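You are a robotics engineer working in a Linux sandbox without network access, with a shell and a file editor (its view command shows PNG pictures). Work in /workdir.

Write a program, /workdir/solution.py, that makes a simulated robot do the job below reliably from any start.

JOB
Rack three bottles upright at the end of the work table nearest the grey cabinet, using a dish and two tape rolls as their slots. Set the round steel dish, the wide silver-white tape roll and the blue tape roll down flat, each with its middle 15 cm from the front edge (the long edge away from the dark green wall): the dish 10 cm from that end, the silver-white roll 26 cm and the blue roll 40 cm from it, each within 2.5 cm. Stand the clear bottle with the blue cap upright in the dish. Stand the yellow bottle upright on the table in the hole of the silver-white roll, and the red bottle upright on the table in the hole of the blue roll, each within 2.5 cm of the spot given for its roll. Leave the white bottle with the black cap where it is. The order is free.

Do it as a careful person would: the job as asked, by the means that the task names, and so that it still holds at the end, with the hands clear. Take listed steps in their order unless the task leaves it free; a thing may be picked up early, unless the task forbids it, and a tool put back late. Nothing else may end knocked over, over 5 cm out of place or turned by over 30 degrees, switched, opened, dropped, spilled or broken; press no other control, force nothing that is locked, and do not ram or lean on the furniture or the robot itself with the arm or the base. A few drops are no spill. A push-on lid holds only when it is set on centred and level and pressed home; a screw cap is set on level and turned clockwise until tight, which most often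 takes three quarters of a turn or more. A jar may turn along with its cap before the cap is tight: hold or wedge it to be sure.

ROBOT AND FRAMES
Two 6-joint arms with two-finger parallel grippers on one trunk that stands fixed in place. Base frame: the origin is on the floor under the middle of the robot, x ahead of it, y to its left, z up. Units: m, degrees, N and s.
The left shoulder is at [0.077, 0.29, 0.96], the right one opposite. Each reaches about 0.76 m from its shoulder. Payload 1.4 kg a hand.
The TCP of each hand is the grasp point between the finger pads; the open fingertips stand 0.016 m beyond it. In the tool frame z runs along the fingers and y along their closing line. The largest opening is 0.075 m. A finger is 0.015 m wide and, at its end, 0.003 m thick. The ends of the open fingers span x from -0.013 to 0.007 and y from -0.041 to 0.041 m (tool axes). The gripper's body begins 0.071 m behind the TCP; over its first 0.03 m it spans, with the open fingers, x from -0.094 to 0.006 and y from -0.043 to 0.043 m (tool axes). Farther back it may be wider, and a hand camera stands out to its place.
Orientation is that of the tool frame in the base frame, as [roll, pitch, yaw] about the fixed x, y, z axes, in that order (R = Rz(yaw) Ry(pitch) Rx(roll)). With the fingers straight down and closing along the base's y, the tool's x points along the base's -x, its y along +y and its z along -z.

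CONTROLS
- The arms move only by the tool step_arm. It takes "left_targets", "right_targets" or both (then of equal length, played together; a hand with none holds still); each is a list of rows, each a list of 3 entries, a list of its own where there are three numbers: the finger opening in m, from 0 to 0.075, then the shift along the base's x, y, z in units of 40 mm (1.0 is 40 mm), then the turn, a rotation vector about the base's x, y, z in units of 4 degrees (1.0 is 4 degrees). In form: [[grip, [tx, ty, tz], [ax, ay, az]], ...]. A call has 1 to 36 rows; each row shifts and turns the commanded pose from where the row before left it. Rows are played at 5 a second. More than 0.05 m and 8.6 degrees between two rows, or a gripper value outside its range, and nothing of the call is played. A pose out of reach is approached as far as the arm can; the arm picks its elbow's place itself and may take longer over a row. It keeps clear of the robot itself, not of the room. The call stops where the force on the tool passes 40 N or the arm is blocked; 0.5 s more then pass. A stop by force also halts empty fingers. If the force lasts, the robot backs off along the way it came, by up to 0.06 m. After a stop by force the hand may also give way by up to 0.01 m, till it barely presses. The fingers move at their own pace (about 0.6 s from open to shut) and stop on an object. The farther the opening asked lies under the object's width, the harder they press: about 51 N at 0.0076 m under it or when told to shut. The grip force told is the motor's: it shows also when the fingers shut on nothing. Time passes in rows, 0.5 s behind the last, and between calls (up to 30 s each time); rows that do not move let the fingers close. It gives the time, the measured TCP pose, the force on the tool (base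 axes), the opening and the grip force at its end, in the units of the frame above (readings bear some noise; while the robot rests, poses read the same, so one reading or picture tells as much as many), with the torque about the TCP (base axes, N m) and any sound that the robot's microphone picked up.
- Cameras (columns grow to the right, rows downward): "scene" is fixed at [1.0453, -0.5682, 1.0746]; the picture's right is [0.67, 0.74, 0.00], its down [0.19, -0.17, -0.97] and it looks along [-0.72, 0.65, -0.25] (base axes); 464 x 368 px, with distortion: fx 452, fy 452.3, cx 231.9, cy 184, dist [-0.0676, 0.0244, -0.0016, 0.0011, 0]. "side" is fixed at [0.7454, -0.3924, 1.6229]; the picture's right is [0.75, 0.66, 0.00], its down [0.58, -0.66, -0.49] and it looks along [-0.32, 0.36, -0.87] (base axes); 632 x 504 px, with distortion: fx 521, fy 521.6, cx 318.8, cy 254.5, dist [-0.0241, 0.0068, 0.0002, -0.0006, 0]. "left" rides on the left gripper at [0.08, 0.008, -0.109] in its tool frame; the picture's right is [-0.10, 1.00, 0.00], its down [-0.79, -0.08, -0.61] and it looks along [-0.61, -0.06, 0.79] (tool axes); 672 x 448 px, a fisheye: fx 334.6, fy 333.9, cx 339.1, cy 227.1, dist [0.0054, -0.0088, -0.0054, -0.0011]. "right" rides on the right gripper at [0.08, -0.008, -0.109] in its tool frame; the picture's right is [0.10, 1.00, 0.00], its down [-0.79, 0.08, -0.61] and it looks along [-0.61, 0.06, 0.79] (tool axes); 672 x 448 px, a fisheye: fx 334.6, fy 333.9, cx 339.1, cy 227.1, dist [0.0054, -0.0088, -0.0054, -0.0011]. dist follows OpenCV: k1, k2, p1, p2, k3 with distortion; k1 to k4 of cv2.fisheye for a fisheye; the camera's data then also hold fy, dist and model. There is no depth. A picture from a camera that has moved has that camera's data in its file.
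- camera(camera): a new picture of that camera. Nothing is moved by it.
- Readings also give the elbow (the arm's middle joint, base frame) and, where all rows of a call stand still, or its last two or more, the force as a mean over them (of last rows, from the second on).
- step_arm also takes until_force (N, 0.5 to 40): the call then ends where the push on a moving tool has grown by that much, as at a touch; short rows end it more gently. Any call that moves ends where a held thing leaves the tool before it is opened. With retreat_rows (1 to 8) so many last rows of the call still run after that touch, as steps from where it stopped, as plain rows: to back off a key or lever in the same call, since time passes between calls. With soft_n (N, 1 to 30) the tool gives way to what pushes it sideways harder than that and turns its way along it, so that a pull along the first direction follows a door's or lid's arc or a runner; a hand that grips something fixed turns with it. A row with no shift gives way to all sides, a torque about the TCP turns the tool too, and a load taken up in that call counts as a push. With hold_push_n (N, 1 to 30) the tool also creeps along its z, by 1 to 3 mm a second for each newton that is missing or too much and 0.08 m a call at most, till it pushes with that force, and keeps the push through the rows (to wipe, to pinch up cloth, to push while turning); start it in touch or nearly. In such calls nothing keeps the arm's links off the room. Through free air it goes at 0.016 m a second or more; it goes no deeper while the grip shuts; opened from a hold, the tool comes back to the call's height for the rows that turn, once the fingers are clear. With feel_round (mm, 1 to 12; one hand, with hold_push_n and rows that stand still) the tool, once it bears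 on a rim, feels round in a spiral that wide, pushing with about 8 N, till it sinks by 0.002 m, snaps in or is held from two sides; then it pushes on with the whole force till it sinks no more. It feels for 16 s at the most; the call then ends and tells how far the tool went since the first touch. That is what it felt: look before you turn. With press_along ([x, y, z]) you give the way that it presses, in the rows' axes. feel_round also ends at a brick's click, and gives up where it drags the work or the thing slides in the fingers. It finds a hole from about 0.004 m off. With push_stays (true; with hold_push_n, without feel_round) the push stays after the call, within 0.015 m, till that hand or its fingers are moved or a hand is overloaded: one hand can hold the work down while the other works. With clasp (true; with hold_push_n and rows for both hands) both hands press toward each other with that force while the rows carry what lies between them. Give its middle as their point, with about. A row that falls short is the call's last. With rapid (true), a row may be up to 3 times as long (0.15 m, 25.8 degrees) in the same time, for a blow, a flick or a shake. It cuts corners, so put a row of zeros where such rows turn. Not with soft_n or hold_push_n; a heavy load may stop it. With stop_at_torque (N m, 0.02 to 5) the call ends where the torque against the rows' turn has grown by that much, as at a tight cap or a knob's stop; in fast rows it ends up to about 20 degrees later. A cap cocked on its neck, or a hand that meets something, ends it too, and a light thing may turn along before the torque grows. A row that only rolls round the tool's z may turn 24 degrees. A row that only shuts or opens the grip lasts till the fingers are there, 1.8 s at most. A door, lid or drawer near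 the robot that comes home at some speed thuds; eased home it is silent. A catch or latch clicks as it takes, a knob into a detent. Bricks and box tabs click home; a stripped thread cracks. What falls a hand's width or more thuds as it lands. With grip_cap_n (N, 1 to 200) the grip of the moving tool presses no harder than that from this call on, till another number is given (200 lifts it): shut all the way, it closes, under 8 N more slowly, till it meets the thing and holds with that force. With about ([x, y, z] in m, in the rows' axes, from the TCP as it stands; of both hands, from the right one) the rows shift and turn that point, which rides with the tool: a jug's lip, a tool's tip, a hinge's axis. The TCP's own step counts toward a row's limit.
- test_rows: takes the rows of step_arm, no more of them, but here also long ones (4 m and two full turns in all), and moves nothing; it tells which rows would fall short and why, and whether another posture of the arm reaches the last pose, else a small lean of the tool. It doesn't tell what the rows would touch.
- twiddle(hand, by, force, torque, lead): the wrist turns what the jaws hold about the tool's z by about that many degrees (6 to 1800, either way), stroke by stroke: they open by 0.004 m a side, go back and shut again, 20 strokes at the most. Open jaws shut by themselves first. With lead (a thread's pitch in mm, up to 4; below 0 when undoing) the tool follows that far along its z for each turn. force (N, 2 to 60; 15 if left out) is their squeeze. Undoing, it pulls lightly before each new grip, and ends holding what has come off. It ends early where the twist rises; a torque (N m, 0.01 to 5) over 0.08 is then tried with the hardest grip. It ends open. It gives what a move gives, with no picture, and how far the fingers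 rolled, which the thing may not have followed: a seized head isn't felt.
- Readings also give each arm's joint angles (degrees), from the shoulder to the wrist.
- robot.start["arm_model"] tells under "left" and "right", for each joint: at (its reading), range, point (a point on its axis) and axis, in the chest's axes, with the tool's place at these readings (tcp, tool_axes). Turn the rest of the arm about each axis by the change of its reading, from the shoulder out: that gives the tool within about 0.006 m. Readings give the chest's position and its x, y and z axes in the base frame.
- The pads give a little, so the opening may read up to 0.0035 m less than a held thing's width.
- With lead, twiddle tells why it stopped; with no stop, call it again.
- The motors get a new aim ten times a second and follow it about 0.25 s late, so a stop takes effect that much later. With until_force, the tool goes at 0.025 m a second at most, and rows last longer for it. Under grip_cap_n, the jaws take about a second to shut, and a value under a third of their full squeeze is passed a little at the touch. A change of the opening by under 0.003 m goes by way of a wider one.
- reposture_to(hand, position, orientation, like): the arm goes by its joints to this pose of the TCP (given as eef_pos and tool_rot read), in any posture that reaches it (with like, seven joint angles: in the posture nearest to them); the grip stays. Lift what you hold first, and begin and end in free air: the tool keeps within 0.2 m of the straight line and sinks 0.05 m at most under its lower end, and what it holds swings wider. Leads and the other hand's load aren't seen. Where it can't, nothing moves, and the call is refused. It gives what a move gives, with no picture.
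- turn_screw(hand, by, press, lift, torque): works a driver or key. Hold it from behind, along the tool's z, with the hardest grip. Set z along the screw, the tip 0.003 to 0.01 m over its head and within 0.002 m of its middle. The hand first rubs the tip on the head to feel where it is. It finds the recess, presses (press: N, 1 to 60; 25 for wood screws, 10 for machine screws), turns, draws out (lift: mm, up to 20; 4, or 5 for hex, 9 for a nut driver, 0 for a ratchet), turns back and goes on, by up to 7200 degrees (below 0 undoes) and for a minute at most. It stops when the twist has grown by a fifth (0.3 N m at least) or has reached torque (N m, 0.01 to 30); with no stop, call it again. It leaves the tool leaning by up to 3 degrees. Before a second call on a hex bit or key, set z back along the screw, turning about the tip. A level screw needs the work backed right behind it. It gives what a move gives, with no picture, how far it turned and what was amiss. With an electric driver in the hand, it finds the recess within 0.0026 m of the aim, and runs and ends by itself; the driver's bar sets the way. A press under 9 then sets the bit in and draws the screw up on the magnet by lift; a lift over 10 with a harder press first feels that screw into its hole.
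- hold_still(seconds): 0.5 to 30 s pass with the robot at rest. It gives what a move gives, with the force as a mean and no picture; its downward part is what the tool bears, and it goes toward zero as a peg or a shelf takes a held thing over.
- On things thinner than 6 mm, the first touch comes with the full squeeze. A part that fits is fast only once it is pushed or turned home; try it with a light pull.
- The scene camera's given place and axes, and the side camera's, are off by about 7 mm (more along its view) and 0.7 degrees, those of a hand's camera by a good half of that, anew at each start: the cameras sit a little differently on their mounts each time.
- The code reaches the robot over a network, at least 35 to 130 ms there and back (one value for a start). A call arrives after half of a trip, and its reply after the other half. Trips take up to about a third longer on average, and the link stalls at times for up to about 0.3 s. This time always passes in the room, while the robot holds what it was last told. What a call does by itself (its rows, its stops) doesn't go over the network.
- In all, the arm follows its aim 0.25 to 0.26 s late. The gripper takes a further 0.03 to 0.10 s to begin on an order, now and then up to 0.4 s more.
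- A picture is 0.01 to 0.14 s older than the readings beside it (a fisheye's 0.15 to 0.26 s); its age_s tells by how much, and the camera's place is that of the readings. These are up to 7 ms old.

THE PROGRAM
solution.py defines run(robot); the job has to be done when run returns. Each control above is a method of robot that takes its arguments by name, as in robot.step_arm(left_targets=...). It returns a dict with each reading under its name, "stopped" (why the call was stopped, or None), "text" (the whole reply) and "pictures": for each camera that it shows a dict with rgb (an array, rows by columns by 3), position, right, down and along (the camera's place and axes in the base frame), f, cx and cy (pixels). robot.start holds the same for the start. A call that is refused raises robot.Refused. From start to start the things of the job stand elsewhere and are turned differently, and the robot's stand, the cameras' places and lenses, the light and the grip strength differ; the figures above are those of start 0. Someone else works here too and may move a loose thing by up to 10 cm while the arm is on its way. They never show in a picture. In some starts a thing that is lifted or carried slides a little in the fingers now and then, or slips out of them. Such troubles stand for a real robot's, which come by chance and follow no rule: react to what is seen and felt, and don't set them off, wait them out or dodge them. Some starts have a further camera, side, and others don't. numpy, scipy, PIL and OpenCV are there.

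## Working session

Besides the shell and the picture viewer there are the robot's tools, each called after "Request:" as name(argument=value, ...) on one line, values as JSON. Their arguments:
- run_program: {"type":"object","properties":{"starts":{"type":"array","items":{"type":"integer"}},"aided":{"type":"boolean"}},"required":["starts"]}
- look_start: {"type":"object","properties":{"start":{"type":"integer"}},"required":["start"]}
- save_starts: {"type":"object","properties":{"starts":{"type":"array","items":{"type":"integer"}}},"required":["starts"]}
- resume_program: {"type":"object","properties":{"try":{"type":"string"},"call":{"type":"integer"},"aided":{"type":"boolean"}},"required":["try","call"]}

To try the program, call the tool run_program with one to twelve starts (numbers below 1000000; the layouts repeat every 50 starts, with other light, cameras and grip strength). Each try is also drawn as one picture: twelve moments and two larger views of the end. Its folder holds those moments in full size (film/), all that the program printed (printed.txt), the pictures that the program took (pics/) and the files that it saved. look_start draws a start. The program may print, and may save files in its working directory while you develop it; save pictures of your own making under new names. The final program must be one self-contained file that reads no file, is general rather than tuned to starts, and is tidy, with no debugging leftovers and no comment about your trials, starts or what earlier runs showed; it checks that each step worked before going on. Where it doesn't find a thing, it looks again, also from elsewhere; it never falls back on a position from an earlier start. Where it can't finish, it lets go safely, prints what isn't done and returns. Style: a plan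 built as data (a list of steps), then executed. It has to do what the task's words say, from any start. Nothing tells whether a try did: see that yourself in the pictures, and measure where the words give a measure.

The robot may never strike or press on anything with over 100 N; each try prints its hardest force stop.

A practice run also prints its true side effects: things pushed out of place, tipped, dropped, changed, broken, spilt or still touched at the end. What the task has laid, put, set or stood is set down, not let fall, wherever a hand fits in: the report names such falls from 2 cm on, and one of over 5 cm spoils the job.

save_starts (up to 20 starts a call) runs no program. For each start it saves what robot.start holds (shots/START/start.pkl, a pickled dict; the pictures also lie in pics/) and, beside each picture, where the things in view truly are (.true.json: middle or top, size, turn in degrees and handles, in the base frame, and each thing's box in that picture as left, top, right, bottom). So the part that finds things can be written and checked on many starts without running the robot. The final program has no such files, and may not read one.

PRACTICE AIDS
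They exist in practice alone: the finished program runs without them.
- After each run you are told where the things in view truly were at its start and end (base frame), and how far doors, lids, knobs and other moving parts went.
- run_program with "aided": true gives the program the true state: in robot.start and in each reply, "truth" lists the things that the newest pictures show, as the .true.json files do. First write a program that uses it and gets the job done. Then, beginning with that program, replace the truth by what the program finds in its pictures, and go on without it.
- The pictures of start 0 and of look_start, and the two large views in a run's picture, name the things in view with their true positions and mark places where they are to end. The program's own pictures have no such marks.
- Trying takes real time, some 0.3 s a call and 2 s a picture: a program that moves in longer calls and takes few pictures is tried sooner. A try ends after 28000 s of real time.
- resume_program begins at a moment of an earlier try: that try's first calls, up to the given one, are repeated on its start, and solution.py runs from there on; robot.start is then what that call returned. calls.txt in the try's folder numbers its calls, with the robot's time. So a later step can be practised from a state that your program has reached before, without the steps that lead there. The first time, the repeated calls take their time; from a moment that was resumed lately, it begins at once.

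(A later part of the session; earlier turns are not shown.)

```bash
cd /workdir; mkdir -p dev; cat > dev/common.py <<'E'
import pickle,json,glob,numpy as np,cv2
def load(s):
    d=pickle.load(open(f'/workdir/shots/{s}/start.pkl','rb'))
    T={}
    for f in glob.glob(f'/workdir/shots/{s}/pics/*.true.json'):
        for t in json.load(open(f))['things']:
            k=(t['name'],tuple(t.get('centre',t.get('top'))))
            T[k]=t
    return d,list(T.values())
def byname(T):
    return {t['name']:t for t in T}
E
python3 -c "
import sys;sys.path.insert(0,'dev')
from common import *
names=set()
for s in range(36):
    d,T=load(s);B=byname(T)
    names|=set(B)
    o=f'{s:2d} '
    for n in ['work table','steel parts dish','duct tape','masking tape','distilled water bottle','guitar polish bottle','string cleaner bottle','fret polish bottle']:
        t=B.get(n)
        o+=(' [%.3f %.3f %.3f %d]'%(*t['centre'],t['yaw']) if n in('work table','steel parts dish') else ' [%.3f %.3f]'%tuple(t['centre'][:2])) if t else ' None'
    print(o)
print(names)
for s in range(36):
    d,T=load(s);B=byname(T)
    print(s,d['left_eef_pos'],d['right_eef_pos'],d['chest position'],[(c,p['position'].round(2).tolist(),p['f'],p['rgb'].shape[:2]) for c,p in d['pictures'].items() if c in('scene','side')])
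for s in range(36):
    d,T=load(s);B=byname(T)
    print(s,[B[n]['size'] for n in ['work table','steel parts dish','duct tape','masking tape','distilled water bottle','guitar polish bottle','string cleaner bottle'] if n in B])
"
```

```text
 0  [0.880 -0.425 0.380 -90] [0.565 -0.110 0.781 -90] [0.450 -0.250] [0.580 -0.260] [0.467 0.173] [0.443 0.023] [0.440 -0.130] [0.500 -0.380]
 1  [0.830 -0.425 0.380 -90] [0.515 -0.110 0.781 -90] [0.400 -0.250] [0.530 -0.260] [0.390 0.124] [0.377 0.030] [0.354 -0.138] [0.450 -0.380]
 2  [0.830 -0.375 0.380 -90] [0.515 -0.060 0.781 -90] [0.400 -0.200] [0.530 -0.210] [0.379 0.136] [0.396 0.055] [0.355 -0.096] [0.450 -0.330]
 3  [0.780 -0.425 0.380 -90] [0.453 -0.090 0.781 3] [0.350 -0.250] [0.480 -0.260] [0.319 0.170] [0.329 0.000] [0.306 -0.134] [0.400 -0.380]
 4  [0.830 -0.425 0.380 -90] [0.515 -0.110 0.781 -90] [0.386 -0.269] [0.530 -0.260] [0.361 0.191] [0.432 0.023] [0.395 -0.125] [0.450 -0.380]
 5  [0.830 -0.425 0.380 -90] [0.515 -0.110 0.781 -90] [0.400 -0.250] [0.530 -0.260] [0.413 0.120] [0.387 0.031] [0.386 -0.152] [0.450 -0.380]
 6  [0.830 -0.375 0.380 -90] [0.515 -0.060 0.781 -90] [0.400 -0.200] [0.530 -0.210] [0.378 0.235] [0.405 0.012] [0.371 -0.086] [0.450 -0.330]
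 7  [0.880 -0.375 0.380 -90] [0.565 -0.060 0.781 -90] [0.450 -0.200] [0.580 -0.210] [0.410 0.184] [0.416 0.081] [0.445 -0.091] [0.500 -0.330]
 8  [0.780 -0.375 0.380 -90] [0.465 -0.060 0.781 -90] [0.350 -0.200] [0.480 -0.210] [0.315 0.111] [0.346 0.022] [0.346 -0.079] [0.400 -0.330]
 9  [0.830 -0.425 0.380 -90] [0.515 -0.110 0.781 -90] [0.393 -0.288] [0.530 -0.260] [0.370 0.149] [0.382 0.040] [0.377 -0.092] [0.450 -0.380]
10  [0.830 -0.425 0.380 -90] [0.515 -0.110 0.781 -90] [0.400 -0.250] [0.530 -0.260] [0.416 0.149] [0.406 0.008] [0.371 -0.139] [0.450 -0.380]
11  [0.830 -0.375 0.380 -90] [0.515 -0.060 0.781 -90] [0.400 -0.200] [0.530 -0.210] [0.430 0.094] [0.384 -0.005] [0.355 -0.080] [0.450 -0.330]
12  [0.830 -0.425 0.380 -90] [0.509 -0.058 0.781 -95] [0.400 -0.250] [0.530 -0.260] [0.397 0.183] [0.355 0.007] [0.376 -0.094] [0.450 -0.380]
13  [0.830 -0.475 0.380 -90] [0.515 -0.160 0.781 -90] [0.399 -0.318] [0.530 -0.310] [0.399 0.121] [0.393 -0.110] [0.380 -0.186] [0.450 -0.430]
14  [0.830 -0.375 0.380 -90] [0.515 -0.060 0.781 -90] [0.391 -0.214] [0.530 -0.210] [0.387 0.159] [0.355 0.049] [0.374 -0.044] [0.450 -0.330]
15  [0.830 -0.425 0.380 -90] [0.515 -0.110 0.781 -90] [0.400 -0.250] [0.530 -0.260] [0.424 0.100] [0.393 0.011] [0.361 -0.109] [0.450 -0.380]
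16  [0.880 -0.425 0.380 -90] [0.558 -0.077 0.781 172] [0.436 -0.284] [0.579 -0.278] [0.411 0.183] [0.411 -0.035] [0.409 -0.112] [0.500 -0.380]
17  [0.880 -0.425 0.380 -90] [0.565 -0.110 0.781 -90] [0.444 -0.263] [0.580 -0.260] [0.411 0.055] [0.417 -0.049] [0.425 -0.156] [0.500 -0.380]
18  [0.880 -0.375 0.380 -90] [0.560 -0.044 0.781 90] [0.427 -0.206] [0.580 -0.210] [0.457 0.224] [0.409 0.006] [0.439 -0.094] [0.500 -0.330]
19  [0.830 -0.425 0.380 -90] [0.515 -0.110 0.781 -90] [0.400 -0.250] [0.530 -0.260] [0.424 0.198] [0.397 0.012] [0.402 -0.130] [0.450 -0.380]
20  [0.830 -0.375 0.380 -90] [0.515 -0.060 0.781 -90] [0.400 -0.200] [0.530 -0.210] [0.390 0.188] [0.386 0.085] [0.380 -0.093] [0.450 -0.330]
21  [0.830 -0.375 0.380 -90] [0.495 -0.063 0.781 3] [0.380 -0.230] [0.530 -0.210] [0.430 0.117] [0.363 0.012] [0.377 -0.079] [0.450 -0.330]
22  [0.880 -0.425 0.380 -90] [0.545 -0.050 0.781 -3] [0.432 -0.255] [0.580 -0.260] [0.414 0.123] [0.412 0.004] [0.417 -0.124] [0.500 -0.380]
23  [0.830 -0.425 0.380 -90] [0.515 -0.110 0.781 -90] [0.397 -0.266] [0.530 -0.260] [0.370 0.180] [0.354 -0.044] [0.383 -0.116] [0.450 -0.380]
24  [0.830 -0.425 0.380 -90] [0.508 -0.087 0.781 -92] [0.400 -0.250] [0.530 -0.260] [0.383 0.062] [0.375 -0.020] [0.384 -0.088] [0.450 -0.380]
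25  [0.780 -0.475 0.380 -90] [0.465 -0.160 0.781 -90] [0.350 -0.300] [0.480 -0.310] [0.367 0.136] [0.356 -0.047] [0.301 -0.135] [0.400 -0.430]
26  [0.780 -0.375 0.380 -90] [0.465 -0.060 0.781 -90] [0.350 -0.200] [0.480 -0.210] [0.316 0.127] [0.351 0.022] [0.322 -0.056] [0.400 -0.330]
27  [0.880 -0.425 0.380 -90] [0.565 -0.110 0.781 -90] [0.450 -0.250] [0.580 -0.260] [0.415 0.182] [0.469 0.021] [0.420 -0.094] [0.500 -0.380]
28  [0.830 -0.425 0.380 -90] [0.515 -0.110 0.781 -90] [0.391 -0.277] [0.530 -0.260] [0.379 0.119] [0.397 -0.044] [0.393 -0.143] [0.450 -0.380]
29  [0.880 -0.475 0.380 -90] [0.563 -0.111 0.781 87] [0.450 -0.300] [0.582 -0.282] [0.406 0.130] [0.408 -0.085] [0.436 -0.195] [0.500 -0.430]
30  [0.780 -0.425 0.380 -90] [0.451 -0.081 0.781 91] [0.350 -0.250] [0.480 -0.260] [0.365 0.140] [0.335 0.061] [0.302 -0.146] [0.400 -0.380]
31  [0.780 -0.425 0.380 -90] [0.445 -0.050 0.781 -9] [0.350 -0.250] [0.480 -0.260] [0.370 0.100] [0.316 -0.006] [0.301 -0.096] [0.400 -0.380]
32  [0.780 -0.425 0.380 -90] [0.444 -0.080 0.781 -86] [0.350 -0.250] [0.480 -0.260] [0.320 0.128] [0.323 0.009] [0.309 -0.101] [0.400 -0.380]
33  [0.830 -0.425 0.380 -90] [0.499 -0.085 0.781 88] [0.400 -0.243] [0.530 -0.260] [0.386 0.144] [0.361 0.015] [0.360 -0.130] [0.450 -0.380]
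34  [0.830 -0.425 0.380 -90] [0.493 -0.089 0.781 -84] [0.393 -0.269] [0.530 -0.260] [0.400 0.164] [0.353 -0.010] [0.364 -0.153] [0.450 -0.380]
35  [0.830 -0.375 0.380 -90] [0.515 -0.060 0.781 -90] [0.400 -0.200] [0.530 -0.210] [0.427 0.160] [0.400 0.057] [0.390 -0.048] [0.450 -0.330]
{'bottle cap', 'duct tape', 'old string coil', 'distilled water bottle', 'bench tuner', 'tuner power button', 'masking tape', 'stock parts dish', 'work table', 'fret polish bottle', 'string cleaner bottle', 'steel parts dish', 'guitar polish bottle'}
0 [0.3037, 0.1361, 0.976] [0.2514, -0.1047, 1.021] [-0.0001, -0.0, 0.9601] [('scene', [1.05, -0.57, 1.07], 452.0, (368, 464)), ('side', [0.75, -0.39, 1.62], 521.0, (504, 632))]
1 [0.3055, 0.1384, 0.9754] [0.2637, -0.4635, 0.978] [-0.0001, -0.0001, 0.9601] [('scene', [1.16, 0.22, 1.17], 387.6, (368, 464)), ('side', [0.68, -0.93, 1.75], 655.4, (504, 632))]
2 [0.2941, 0.1565, 0.9752] [0.257, -0.0939, 1.0264] [0.0002, -0.0, 0.96] [('scene', [0.25, -0.75, 1.23], 460.8, (368, 464)), ('side', [0.58, 0.55, 1.61], 537.4, (504, 632))]
3 [0.3088, 0.1253, 0.976] [0.2971, -0.1499, 0.9751] [0.0001, -0.0001, 0.9599] [('scene', [0.93, -0.55, 1.16], 427.7, (368, 464)), ('side', [1.02, 0.21, 1.39], 598.6, (504, 632))]
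4 [0.2998, 0.1439, 0.9758] [0.2969, -0.1473, 0.9751] [-0.0002, 0.0, 0.96] [('scene', [1.42, -0.5, 1.23], 460.8, (368, 464)), ('side', [1.04, 0.31, 1.35], 614.1, (504, 632))]
5 [0.2487, 0.1103, 1.0249] [0.2627, -0.4636, 0.998] [0.0002, -0.0001, 0.96] [('scene', [1.07, -0.57, 1.09], 374.8, (368, 464)), ('side', [0.44, -0.63, 1.6], 589.6, (504, 632))]
6 [0.3435, 0.1974, 0.9754] [0.3107, -0.1198, 0.9756] [-0.0001, -0.0001, 0.9602] [('scene', [0.57, -0.74, 1.19], 427.1, (368, 464)), ('side', [1.29, -0.38, 1.57], 655.4, (504, 632))]
7 [0.3046, 0.1338, 1.0111] [0.2773, -0.4408, 0.9716] [0.0002, 0.0001, 0.96] [('scene', [1.16, -0.38, 1.25], 356.0, (368, 464)), ('side', [0.53, -0.53, 1.66], 579.2, (504, 632))]
8 [0.3255, 0.2199, 0.9751] [0.3105, -0.1197, 0.9755] [0.0, -0.0001, 0.9603] [('scene', [1.07, -0.2, 1.24], 450.0, (368, 464)), ('side', [0.79, 0.55, 1.46], 593.4, (504, 632))]
9 [0.3036, 0.1427, 0.9756] [0.2649, -0.4617, 0.9734] [0.0001, 0.0, 0.9601] [('scene', [0.75, -0.77, 1.27], 419.9, (368, 464)), ('side', [0.74, 0.33, 1.61], 552.3, (504, 632))]
10 [0.3163, 0.104, 0.9763] [0.2624, -0.4609, 1.0144] [-0.0001, -0.0001, 0.9598] [('scene', [0.92, -0.64, 1.28], 398.9, (368, 464)), ('side', [0.8, 0.31, 1.59], 591.3, (504, 632))]
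11 [0.2953, 0.156, 1.0188] [0.2739, -0.4446, 0.973] [0.0002, 0.0001, 0.96] [('scene', [1.1, -0.5, 1.14], 370.4, (368, 464)), ('side', [0.54, -0.67, 1.52], 611.5, (504, 632))]
12 [0.3089, 0.1271, 0.9759] [0.307, -0.1401, 0.9788] [-0.0, -0.0002, 0.96] [('scene', [1.34, -0.59, 1.34], 460.8, (368, 464)), ('side', [0.76, 0.49, 1.53], 608.9, (504, 632))]
13 [0.2612, 0.0746, 0.9754] [0.2902, -0.1655, 1.0296] [-0.0, -0.0, 0.9598] [('scene', [1.11, 0.29, 1.21], 414.4, (368, 464)), ('side', [0.84, -0.49, 1.5], 478.9, (504, 632))]
14 [0.2983, 0.1441, 1.0226] [0.2788, -0.4394, 1.0103] [-0.0001, -0.0002, 0.96] [('scene', [1.22, -0.84, 1.3], 460.8, (368, 464)), ('side', [0.61, -0.76, 1.37], 616.7, (504, 632))]
15 [0.301, 0.1457, 0.9752] [0.2627, -0.4635, 0.9734] [0.0, -0.0001, 0.9601] [('scene', [0.98, -0.64, 1.18], 393.2, (368, 464)), ('side', [0.74, -0.74, 1.89], 655.4, (504, 632))]
16 [0.2915, 0.1623, 0.9756] [0.3117, -0.1187, 0.9763] [-0.0001, -0.0001, 0.96] [('scene', [1.1, 0.42, 1.26], 429.5, (368, 464)), ('side', [0.86, -0.47, 1.52], 464.7, (504, 632))]
17 [0.2594, 0.0783, 0.9759] [0.2586, -0.4686, 0.9974] [-0.0, -0.0001, 0.9599] [('scene', [0.96, -0.72, 1.14], 387.1, (368, 464)), ('side', [0.52, -0.66, 1.58], 596.9, (504, 632))]
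18 [0.2916, 0.1605, 0.9757] [0.3093, -0.1228, 0.9757] [-0.0, 0.0001, 0.9602] [('scene', [1.09, 0.51, 1.21], 456.6, (368, 464)), ('side', [0.73, 0.84, 1.8], 655.4, (504, 632))]
19 [0.2892, 0.1647, 1.0174] [0.2635, -0.4592, 0.973] [-0.0001, 0.0002, 0.96] [('scene', [0.95, -0.69, 1.1], 407.0, (368, 464)), ('side', [0.71, 0.6, 1.38], 559.4, (504, 632))]
20 [0.3387, 0.2011, 0.9753] [0.2789, -0.4382, 0.9721] [0.0001, -0.0, 0.96] [('scene', [1.05, -0.55, 1.1], 376.2, (368, 464)), ('side', [0.64, 0.68, 1.39], 538.3, (504, 632))]
21 [0.2801, 0.1834, 1.005] [0.2755, -0.4462, 0.9744] [0.0, 0.0001, 0.9601] [('scene', [1.26, -0.82, 1.29], 460.8, (368, 464)), ('side', [1.33, -0.28, 1.68], 655.4, (504, 632))]
22 [0.3122, 0.1169, 0.9762] [0.299, -0.1452, 0.9755] [0.0002, 0.0001, 0.96] [('scene', [0.83, -0.67, 1.26], 404.8, (368, 464)), ('side', [0.83, -0.56, 1.92], 655.4, (504, 632))]
23 [0.3147, 0.1155, 0.9757] [0.2626, -0.463, 0.9746] [0.0001, -0.0002, 0.96] [('scene', [0.78, 0.61, 1.29], 424.0, (368, 464)), ('side', [0.71, -0.74, 1.36], 573.1, (504, 632))]
24 [0.3124, 0.1183, 0.9764] [0.3089, -0.1345, 0.9789] [0.0001, -0.0, 0.96] [('scene', [1.15, -0.16, 1.24], 422.0, (368, 464)), ('side', [0.72, -0.35, 1.64], 493.7, (504, 632))]
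25 [0.3175, 0.1027, 0.9758] [0.245, -0.4831, 1.0017] [-0.0, 0.0, 0.96] [('scene', [1.08, -0.47, 1.12], 372.2, (368, 464)), ('side', [0.96, 0.72, 1.55], 655.4, (504, 632))]
26 [0.2943, 0.1596, 0.9754] [0.2786, -0.4388, 1.0022] [-0.0002, 0.0001, 0.96] [('scene', [1.17, -0.01, 1.13], 348.0, (368, 464)), ('side', [0.68, -0.48, 1.6], 535.6, (504, 632))]
27 [0.3438, 0.1924, 0.9756] [0.2645, -0.4591, 0.9735] [-0.0, -0.0002, 0.9599] [('scene', [0.61, -0.85, 1.25], 443.1, (368, 464)), ('side', [0.82, 0.77, 1.72], 655.4, (504, 632))]
28 [0.2957, 0.1563, 0.9756] [0.2944, -0.1567, 0.9735] [-0.0001, -0.0, 0.9601] [('scene', [1.15, -0.19, 1.21], 414.9, (368, 464)), ('side', [0.71, 0.96, 2.17], 655.4, (504, 632))]
29 [0.3065, 0.1305, 1.0111] [0.3009, -0.1418, 1.0143] [0.0001, -0.0002, 0.9599] [('scene', [1.23, -0.06, 1.12], 391.7, (368, 464)), ('side', [1.26, -0.23, 1.76], 655.4, (504, 632))]
30 [0.3111, 0.123, 0.9752] [0.3035, -0.1356, 0.9753] [-0.0001, -0.0001, 0.96] [('scene', [1.39, 0.33, 1.41], 460.8, (368, 464)), ('side', [1.2, -0.28, 1.72], 655.4, (504, 632))]
31 [0.3094, 0.1236, 0.9759] [0.2652, -0.4564, 1.0145] [0.0001, -0.0002, 0.9601] [('scene', [0.72, -0.8, 1.17], 456.9, (368, 464)), ('side', [0.79, -0.73, 1.85], 655.4, (504, 632))]
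32 [0.3124, 0.1149, 0.9763] [0.3098, -0.1212, 0.9752] [0.0, -0.0, 0.9599] [('scene', [0.96, 0.56, 1.07], 460.8, (368, 464)), ('side', [1.14, 0.1, 1.82], 655.4, (504, 632))]
33 [0.2954, 0.1516, 1.0177] [0.2655, -0.4607, 0.9725] [-0.0001, 0.0001, 0.96] [('scene', [1.03, 0.46, 1.13], 427.8, (368, 464)), ('side', [0.45, -0.78, 1.43], 603.0, (504, 632))]
34 [0.3001, 0.1489, 1.0283] [0.3039, -0.134, 0.9752] [-0.0, 0.0001, 0.9601] [('scene', [1.12, -0.32, 1.19], 439.9, (368, 464)), ('side', [0.66, 0.57, 1.5], 555.4, (504, 632))]
35 [0.2969, 0.1507, 0.9758] [0.2789, -0.4392, 0.9732] [0.0, 0.0, 0.9602] [('scene', [1.13, -0.89, 1.4], 460.8, (368, 464)), ('side', [0.74, 0.65, 1.37], 561.7, (504, 632))]
0 [[1.71, 1.0, 0.76], [0.15, 0.146, 0.042], [0.115, 0.115, 0.048], [0.112, 0.112, 0.025], [0.064, 0.064, 0.168], [0.044, 0.044, 0.128], [0.044, 0.044, 0.128]]
1 [[1.71, 1.0, 0.76], [0.15, 0.146, 0.042], [0.115, 0.115, 0.048], [0.112, 0.112, 0.025], [0.064, 0.064, 0.168], [0.044, 0.044, 0.128], [0.044, 0.044, 0.128]]
2 [[1.71, 1.0, 0.76], [0.15, 0.146, 0.042], [0.115, 0.115, 0.048], [0.112, 0.112, 0.025], [0.064, 0.064, 0.168], [0.044, 0.044, 0.128], [0.044, 0.044, 0.128]]
3 [[1.71, 1.0, 0.76], [0.15, 0.146, 0.042], [0.115, 0.115, 0.048], [0.112, 0.112, 0.025], [0.064, 0.064, 0.168], [0.044, 0.044, 0.128], [0.044, 0.044, 0.128]]
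4 [[1.71, 1.0, 0.76], [0.15, 0.146, 0.042], [0.115, 0.115, 0.048], [0.112, 0.112, 0.025], [0.064, 0.064, 0.168], [0.044, 0.044, 0.128], [0.044, 0.044, 0.128]]
5 [[1.71, 1.0, 0.76], [0.15, 0.146, 0.042], [0.115, 0.115, 0.048], [0.112, 0.112, 0.025], [0.064, 0.064, 0.168], [0.044, 0.044, 0.128], [0.044, 0.044, 0.128]]
6 [[1.71, 1.0, 0.76], [0.15, 0.146, 0.042], [0.115, 0.115, 0.048], [0.112, 0.112, 0.025], [0.064, 0.064, 0.168], [0.044, 0.044, 0.128], [0.044, 0.044, 0.128]]
7 [[1.71, 1.0, 0.76], [0.15, 0.146, 0.042], [0.115, 0.115, 0.048], [0.112, 0.112, 0.025], [0.064, 0.064, 0.168], [0.044, 0.044, 0.128], [0.044, 0.044, 0.128]]
8 [[1.71, 1.0, 0.76], [0.15, 0.146, 0.042], [0.115, 0.115, 0.048], [0.112, 0.112, 0.025], [0.064, 0.064, 0.168], [0.044, 0.044, 0.128], [0.044, 0.044, 0.128]]
9 [[1.71, 1.0, 0.76], [0.15, 0.146, 0.042], [0.115, 0.115, 0.048], [0.112, 0.112, 0.025], [0.064, 0.064, 0.168], [0.044, 0.044, 0.128], [0.044, 0.044, 0.128]]
10 [[1.71, 1.0, 0.76], [0.15, 0.146, 0.042], [0.115, 0.115, 0.048], [0.112, 0.112, 0.025], [0.064, 0.064, 0.168], [0.044, 0.044, 0.128], [0.044, 0.044, 0.128]]
11 [[1.71, 1.0, 0.76], [0.15, 0.146, 0.042], [0.115, 0.115, 0.048], [0.112, 0.112, 0.025], [0.064, 0.064, 0.168], [0.044, 0.044, 0.128], [0.044, 0.044, 0.128]]
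12 [[1.71, 1.0, 0.76], [0.15, 0.146, 0.042], [0.115, 0.115, 0.048], [0.112, 0.112, 0.025], [0.064, 0.064, 0.168], [0.044, 0.044, 0.128], [0.044, 0.044, 0.128]]
13 [[1.71, 1.0, 0.76], [0.15, 0.146, 0.042], [0.115, 0.115, 0.048], [0.112, 0.112, 0.025], [0.064, 0.064, 0.168], [0.044, 0.044, 0.128], [0.044, 0.044, 0.128]]
14 [[1.71, 1.0, 0.76], [0.15, 0.146, 0.042], [0.115, 0.115, 0.048], [0.112, 0.112, 0.025], [0.064, 0.064, 0.168], [0.044, 0.044, 0.128], [0.044, 0.044, 0.128]]
15 [[1.71, 1.0, 0.76], [0.15, 0.146, 0.042], [0.115, 0.115, 0.048], [0.112, 0.112, 0.025], [0.064, 0.064, 0.168], [0.044, 0.044, 0.128], [0.044, 0.044, 0.128]]
16 [[1.71, 1.0, 0.76], [0.15, 0.146, 0.042], [0.115, 0.115, 0.048], [0.112, 0.112, 0.025], [0.064, 0.064, 0.168], [0.044, 0.044, 0.128], [0.044, 0.044, 0.128]]
17 [[1.71, 1.0, 0.76], [0.15, 0.146, 0.042], [0.115, 0.115, 0.048], [0.112, 0.112, 0.025], [0.064, 0.064, 0.168], [0.044, 0.044, 0.128], [0.044, 0.044, 0.128]]
18 [[1.71, 1.0, 0.76], [0.15, 0.146, 0.042], [0.115, 0.115, 0.048], [0.112, 0.112, 0.025], [0.064, 0.064, 0.168], [0.044, 0.044, 0.128], [0.044, 0.044, 0.128]]
19 [[1.71, 1.0, 0.76], [0.15, 0.146, 0.042], [0.115, 0.115, 0.048], [0.112, 0.112, 0.025], [0.064, 0.064, 0.168], [0.044, 0.044, 0.128], [0.044, 0.044, 0.128]]
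20 [[1.71, 1.0, 0.76], [0.15, 0.146, 0.042], [0.115, 0.115, 0.048], [0.112, 0.112, 0.025], [0.064, 0.064, 0.168], [0.044, 0.044, 0.128], [0.044, 0.044, 0.128]]
21 [[1.71, 1.0, 0.76], [0.15, 0.146, 0.042], [0.115, 0.115, 0.048], [0.112, 0.112, 0.025], [0.064, 0.064, 0.168], [0.044, 0.044, 0.128], [0.044, 0.044, 0.128]]
22 [[1.71, 1.0, 0.76], [0.15, 0.146, 0.042], [0.115, 0.115, 0.048], [0.112, 0.112, 0.025], [0.064, 0.064, 0.168], [0.044, 0.044, 0.128], [0.044, 0.044, 0.128]]
23 [[1.71, 1.0, 0.76], [0.15, 0.146, 0.042], [0.115, 0.115, 0.048], [0.112, 0.112, 0.025], [0.064, 0.064, 0.168], [0.044, 0.044, 0.128], [0.044, 0.044, 0.128]]
24 [[1.71, 1.0, 0.76], [0.15, 0.146, 0.042], [0.115, 0.115, 0.048], [0.112, 0.112, 0.025], [0.064, 0.064, 0.168], [0.044, 0.044, 0.128], [0.044, 0.044, 0.128]]
25 [[1.71, 1.0, 0.76], [0.15, 0.146, 0.042], [0.115, 0.115, 0.048], [0.112, 0.112, 0.025], [0.064, 0.064, 0.168], [0.044, 0.044, 0.128], [0.044, 0.044, 0.128]]
26 [[1.71, 1.0, 0.76], [0.15, 0.146, 0.042], [0.115, 0.115, 0.048], [0.112, 0.112, 0.025], [0.064, 0.064, 0.168], [0.044, 0.044, 0.128], [0.044, 0.044, 0.128]]
27 [[1.71, 1.0, 0.76], [0.15, 0.146, 0.042], [0.115, 0.115, 0.048], [0.112, 0.112, 0.025], [0.064, 0.064, 0.168], [0.044, 0.044, 0.128], [0.044, 0.044, 0.128]]
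28 [[1.71, 1.0, 0.76], [0.15, 0.146, 0.042], [0.115, 0.115, 0.048], [0.112, 0.112, 0.025], [0.064, 0.064, 0.168], [0.044, 0.044, 0.128], [0.044, 0.044, 0.128]]
29 [[1.71, 1.0, 0.76], [0.15, 0.146, 0.042], [0.115, 0.115, 0.048], [0.112, 0.112, 0.025], [0.064, 0.064, 0.168], [0.044, 0.044, 0.128], [0.044, 0.044, 0.128]]
30 [[1.71, 1.0, 0.76], [0.15, 0.146, 0.042], [0.115, 0.115, 0.048], [0.112, 0.112, 0.025], [0.064, 0.064, 0.168], [0.044, 0.044, 0.128], [0.044, 0.044, 0.128]]
31 [[1.71, 1.0, 0.76], [0.15, 0.146, 0.042], [0.115, 0.115, 0.048], [0.112, 0.112, 0.025], [0.064, 0.064, 0.168], [0.044, 0.044, 0.128], [0.044, 0.044, 0.128]]
32 [[1.71, 1.0, 0.76], [0.15, 0.146, 0.042], [0.115, 0.115, 0.048], [0.112, 0.112, 0.025], [0.064, 0.064, 0.168], [0.044, 0.044, 0.128], [0.044, 0.044, 0.128]]
33 [[1.71, 1.0, 0.76], [0.15, 0.146, 0.042], [0.115, 0.115, 0.048], [0.112, 0.112, 0.025], [0.064, 0.064, 0.168], [0.044, 0.044, 0.128], [0.044, 0.044, 0.128]]
34 [[1.71, 1.0, 0.76], [0.15, 0.146, 0.042], [0.115, 0.115, 0.048], [0.112, 0.112, 0.025], [0.064, 0.064, 0.168], [0.044, 0.044, 0.128], [0.044, 0.044, 0.128]]
35 [[1.71, 1.0, 0.76], [0.15, 0.146, 0.042], [0.115, 0.115, 0.048], [0.112, 0.112, 0.025], [0.064, 0.064, 0.168], [0.044, 0.044, 0.128], [0.044, 0.044, 0.128]]
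```

```bash
cd /workdir; cat > dev/mont.py <<'E'
import sys;sys.path.insert(0,'/workdir/dev')
from common import *
def mont(ims,cols,out,labels=None):
    h=max(i.shape[0] for i in ims);w=max(i.shape[1] for i in ims)
    rows=(len(ims)+cols-1)//cols
    M=np.zeros((rows*h,cols*w,3),np.uint8)
    for k,i in enumerate(ims):
        i=np.ascontiguousarray(i).copy()
        if labels: cv2.putText(i,str(labels[k]),(5,20),0,0.6,(255,255,0),2)
        M[k//cols*h:k//cols*h+i.shape[0],k%cols*w:k%cols*w+i.shape[1]]=i
    cv2.imwrite(out,M[:,:,::-1])
if __name__=='__main__':
    for c,n,cols in (('scene',12,4),('side',9,3),('left',9,3),('right',9,3)):
        mont([load(s)[0]['pictures'][c]['rgb'] for s in range(n)],cols,f'/tmp/m_{c}.png',list(range(n)))
E
python3 dev/mont.py
```

```text
(no output)
```

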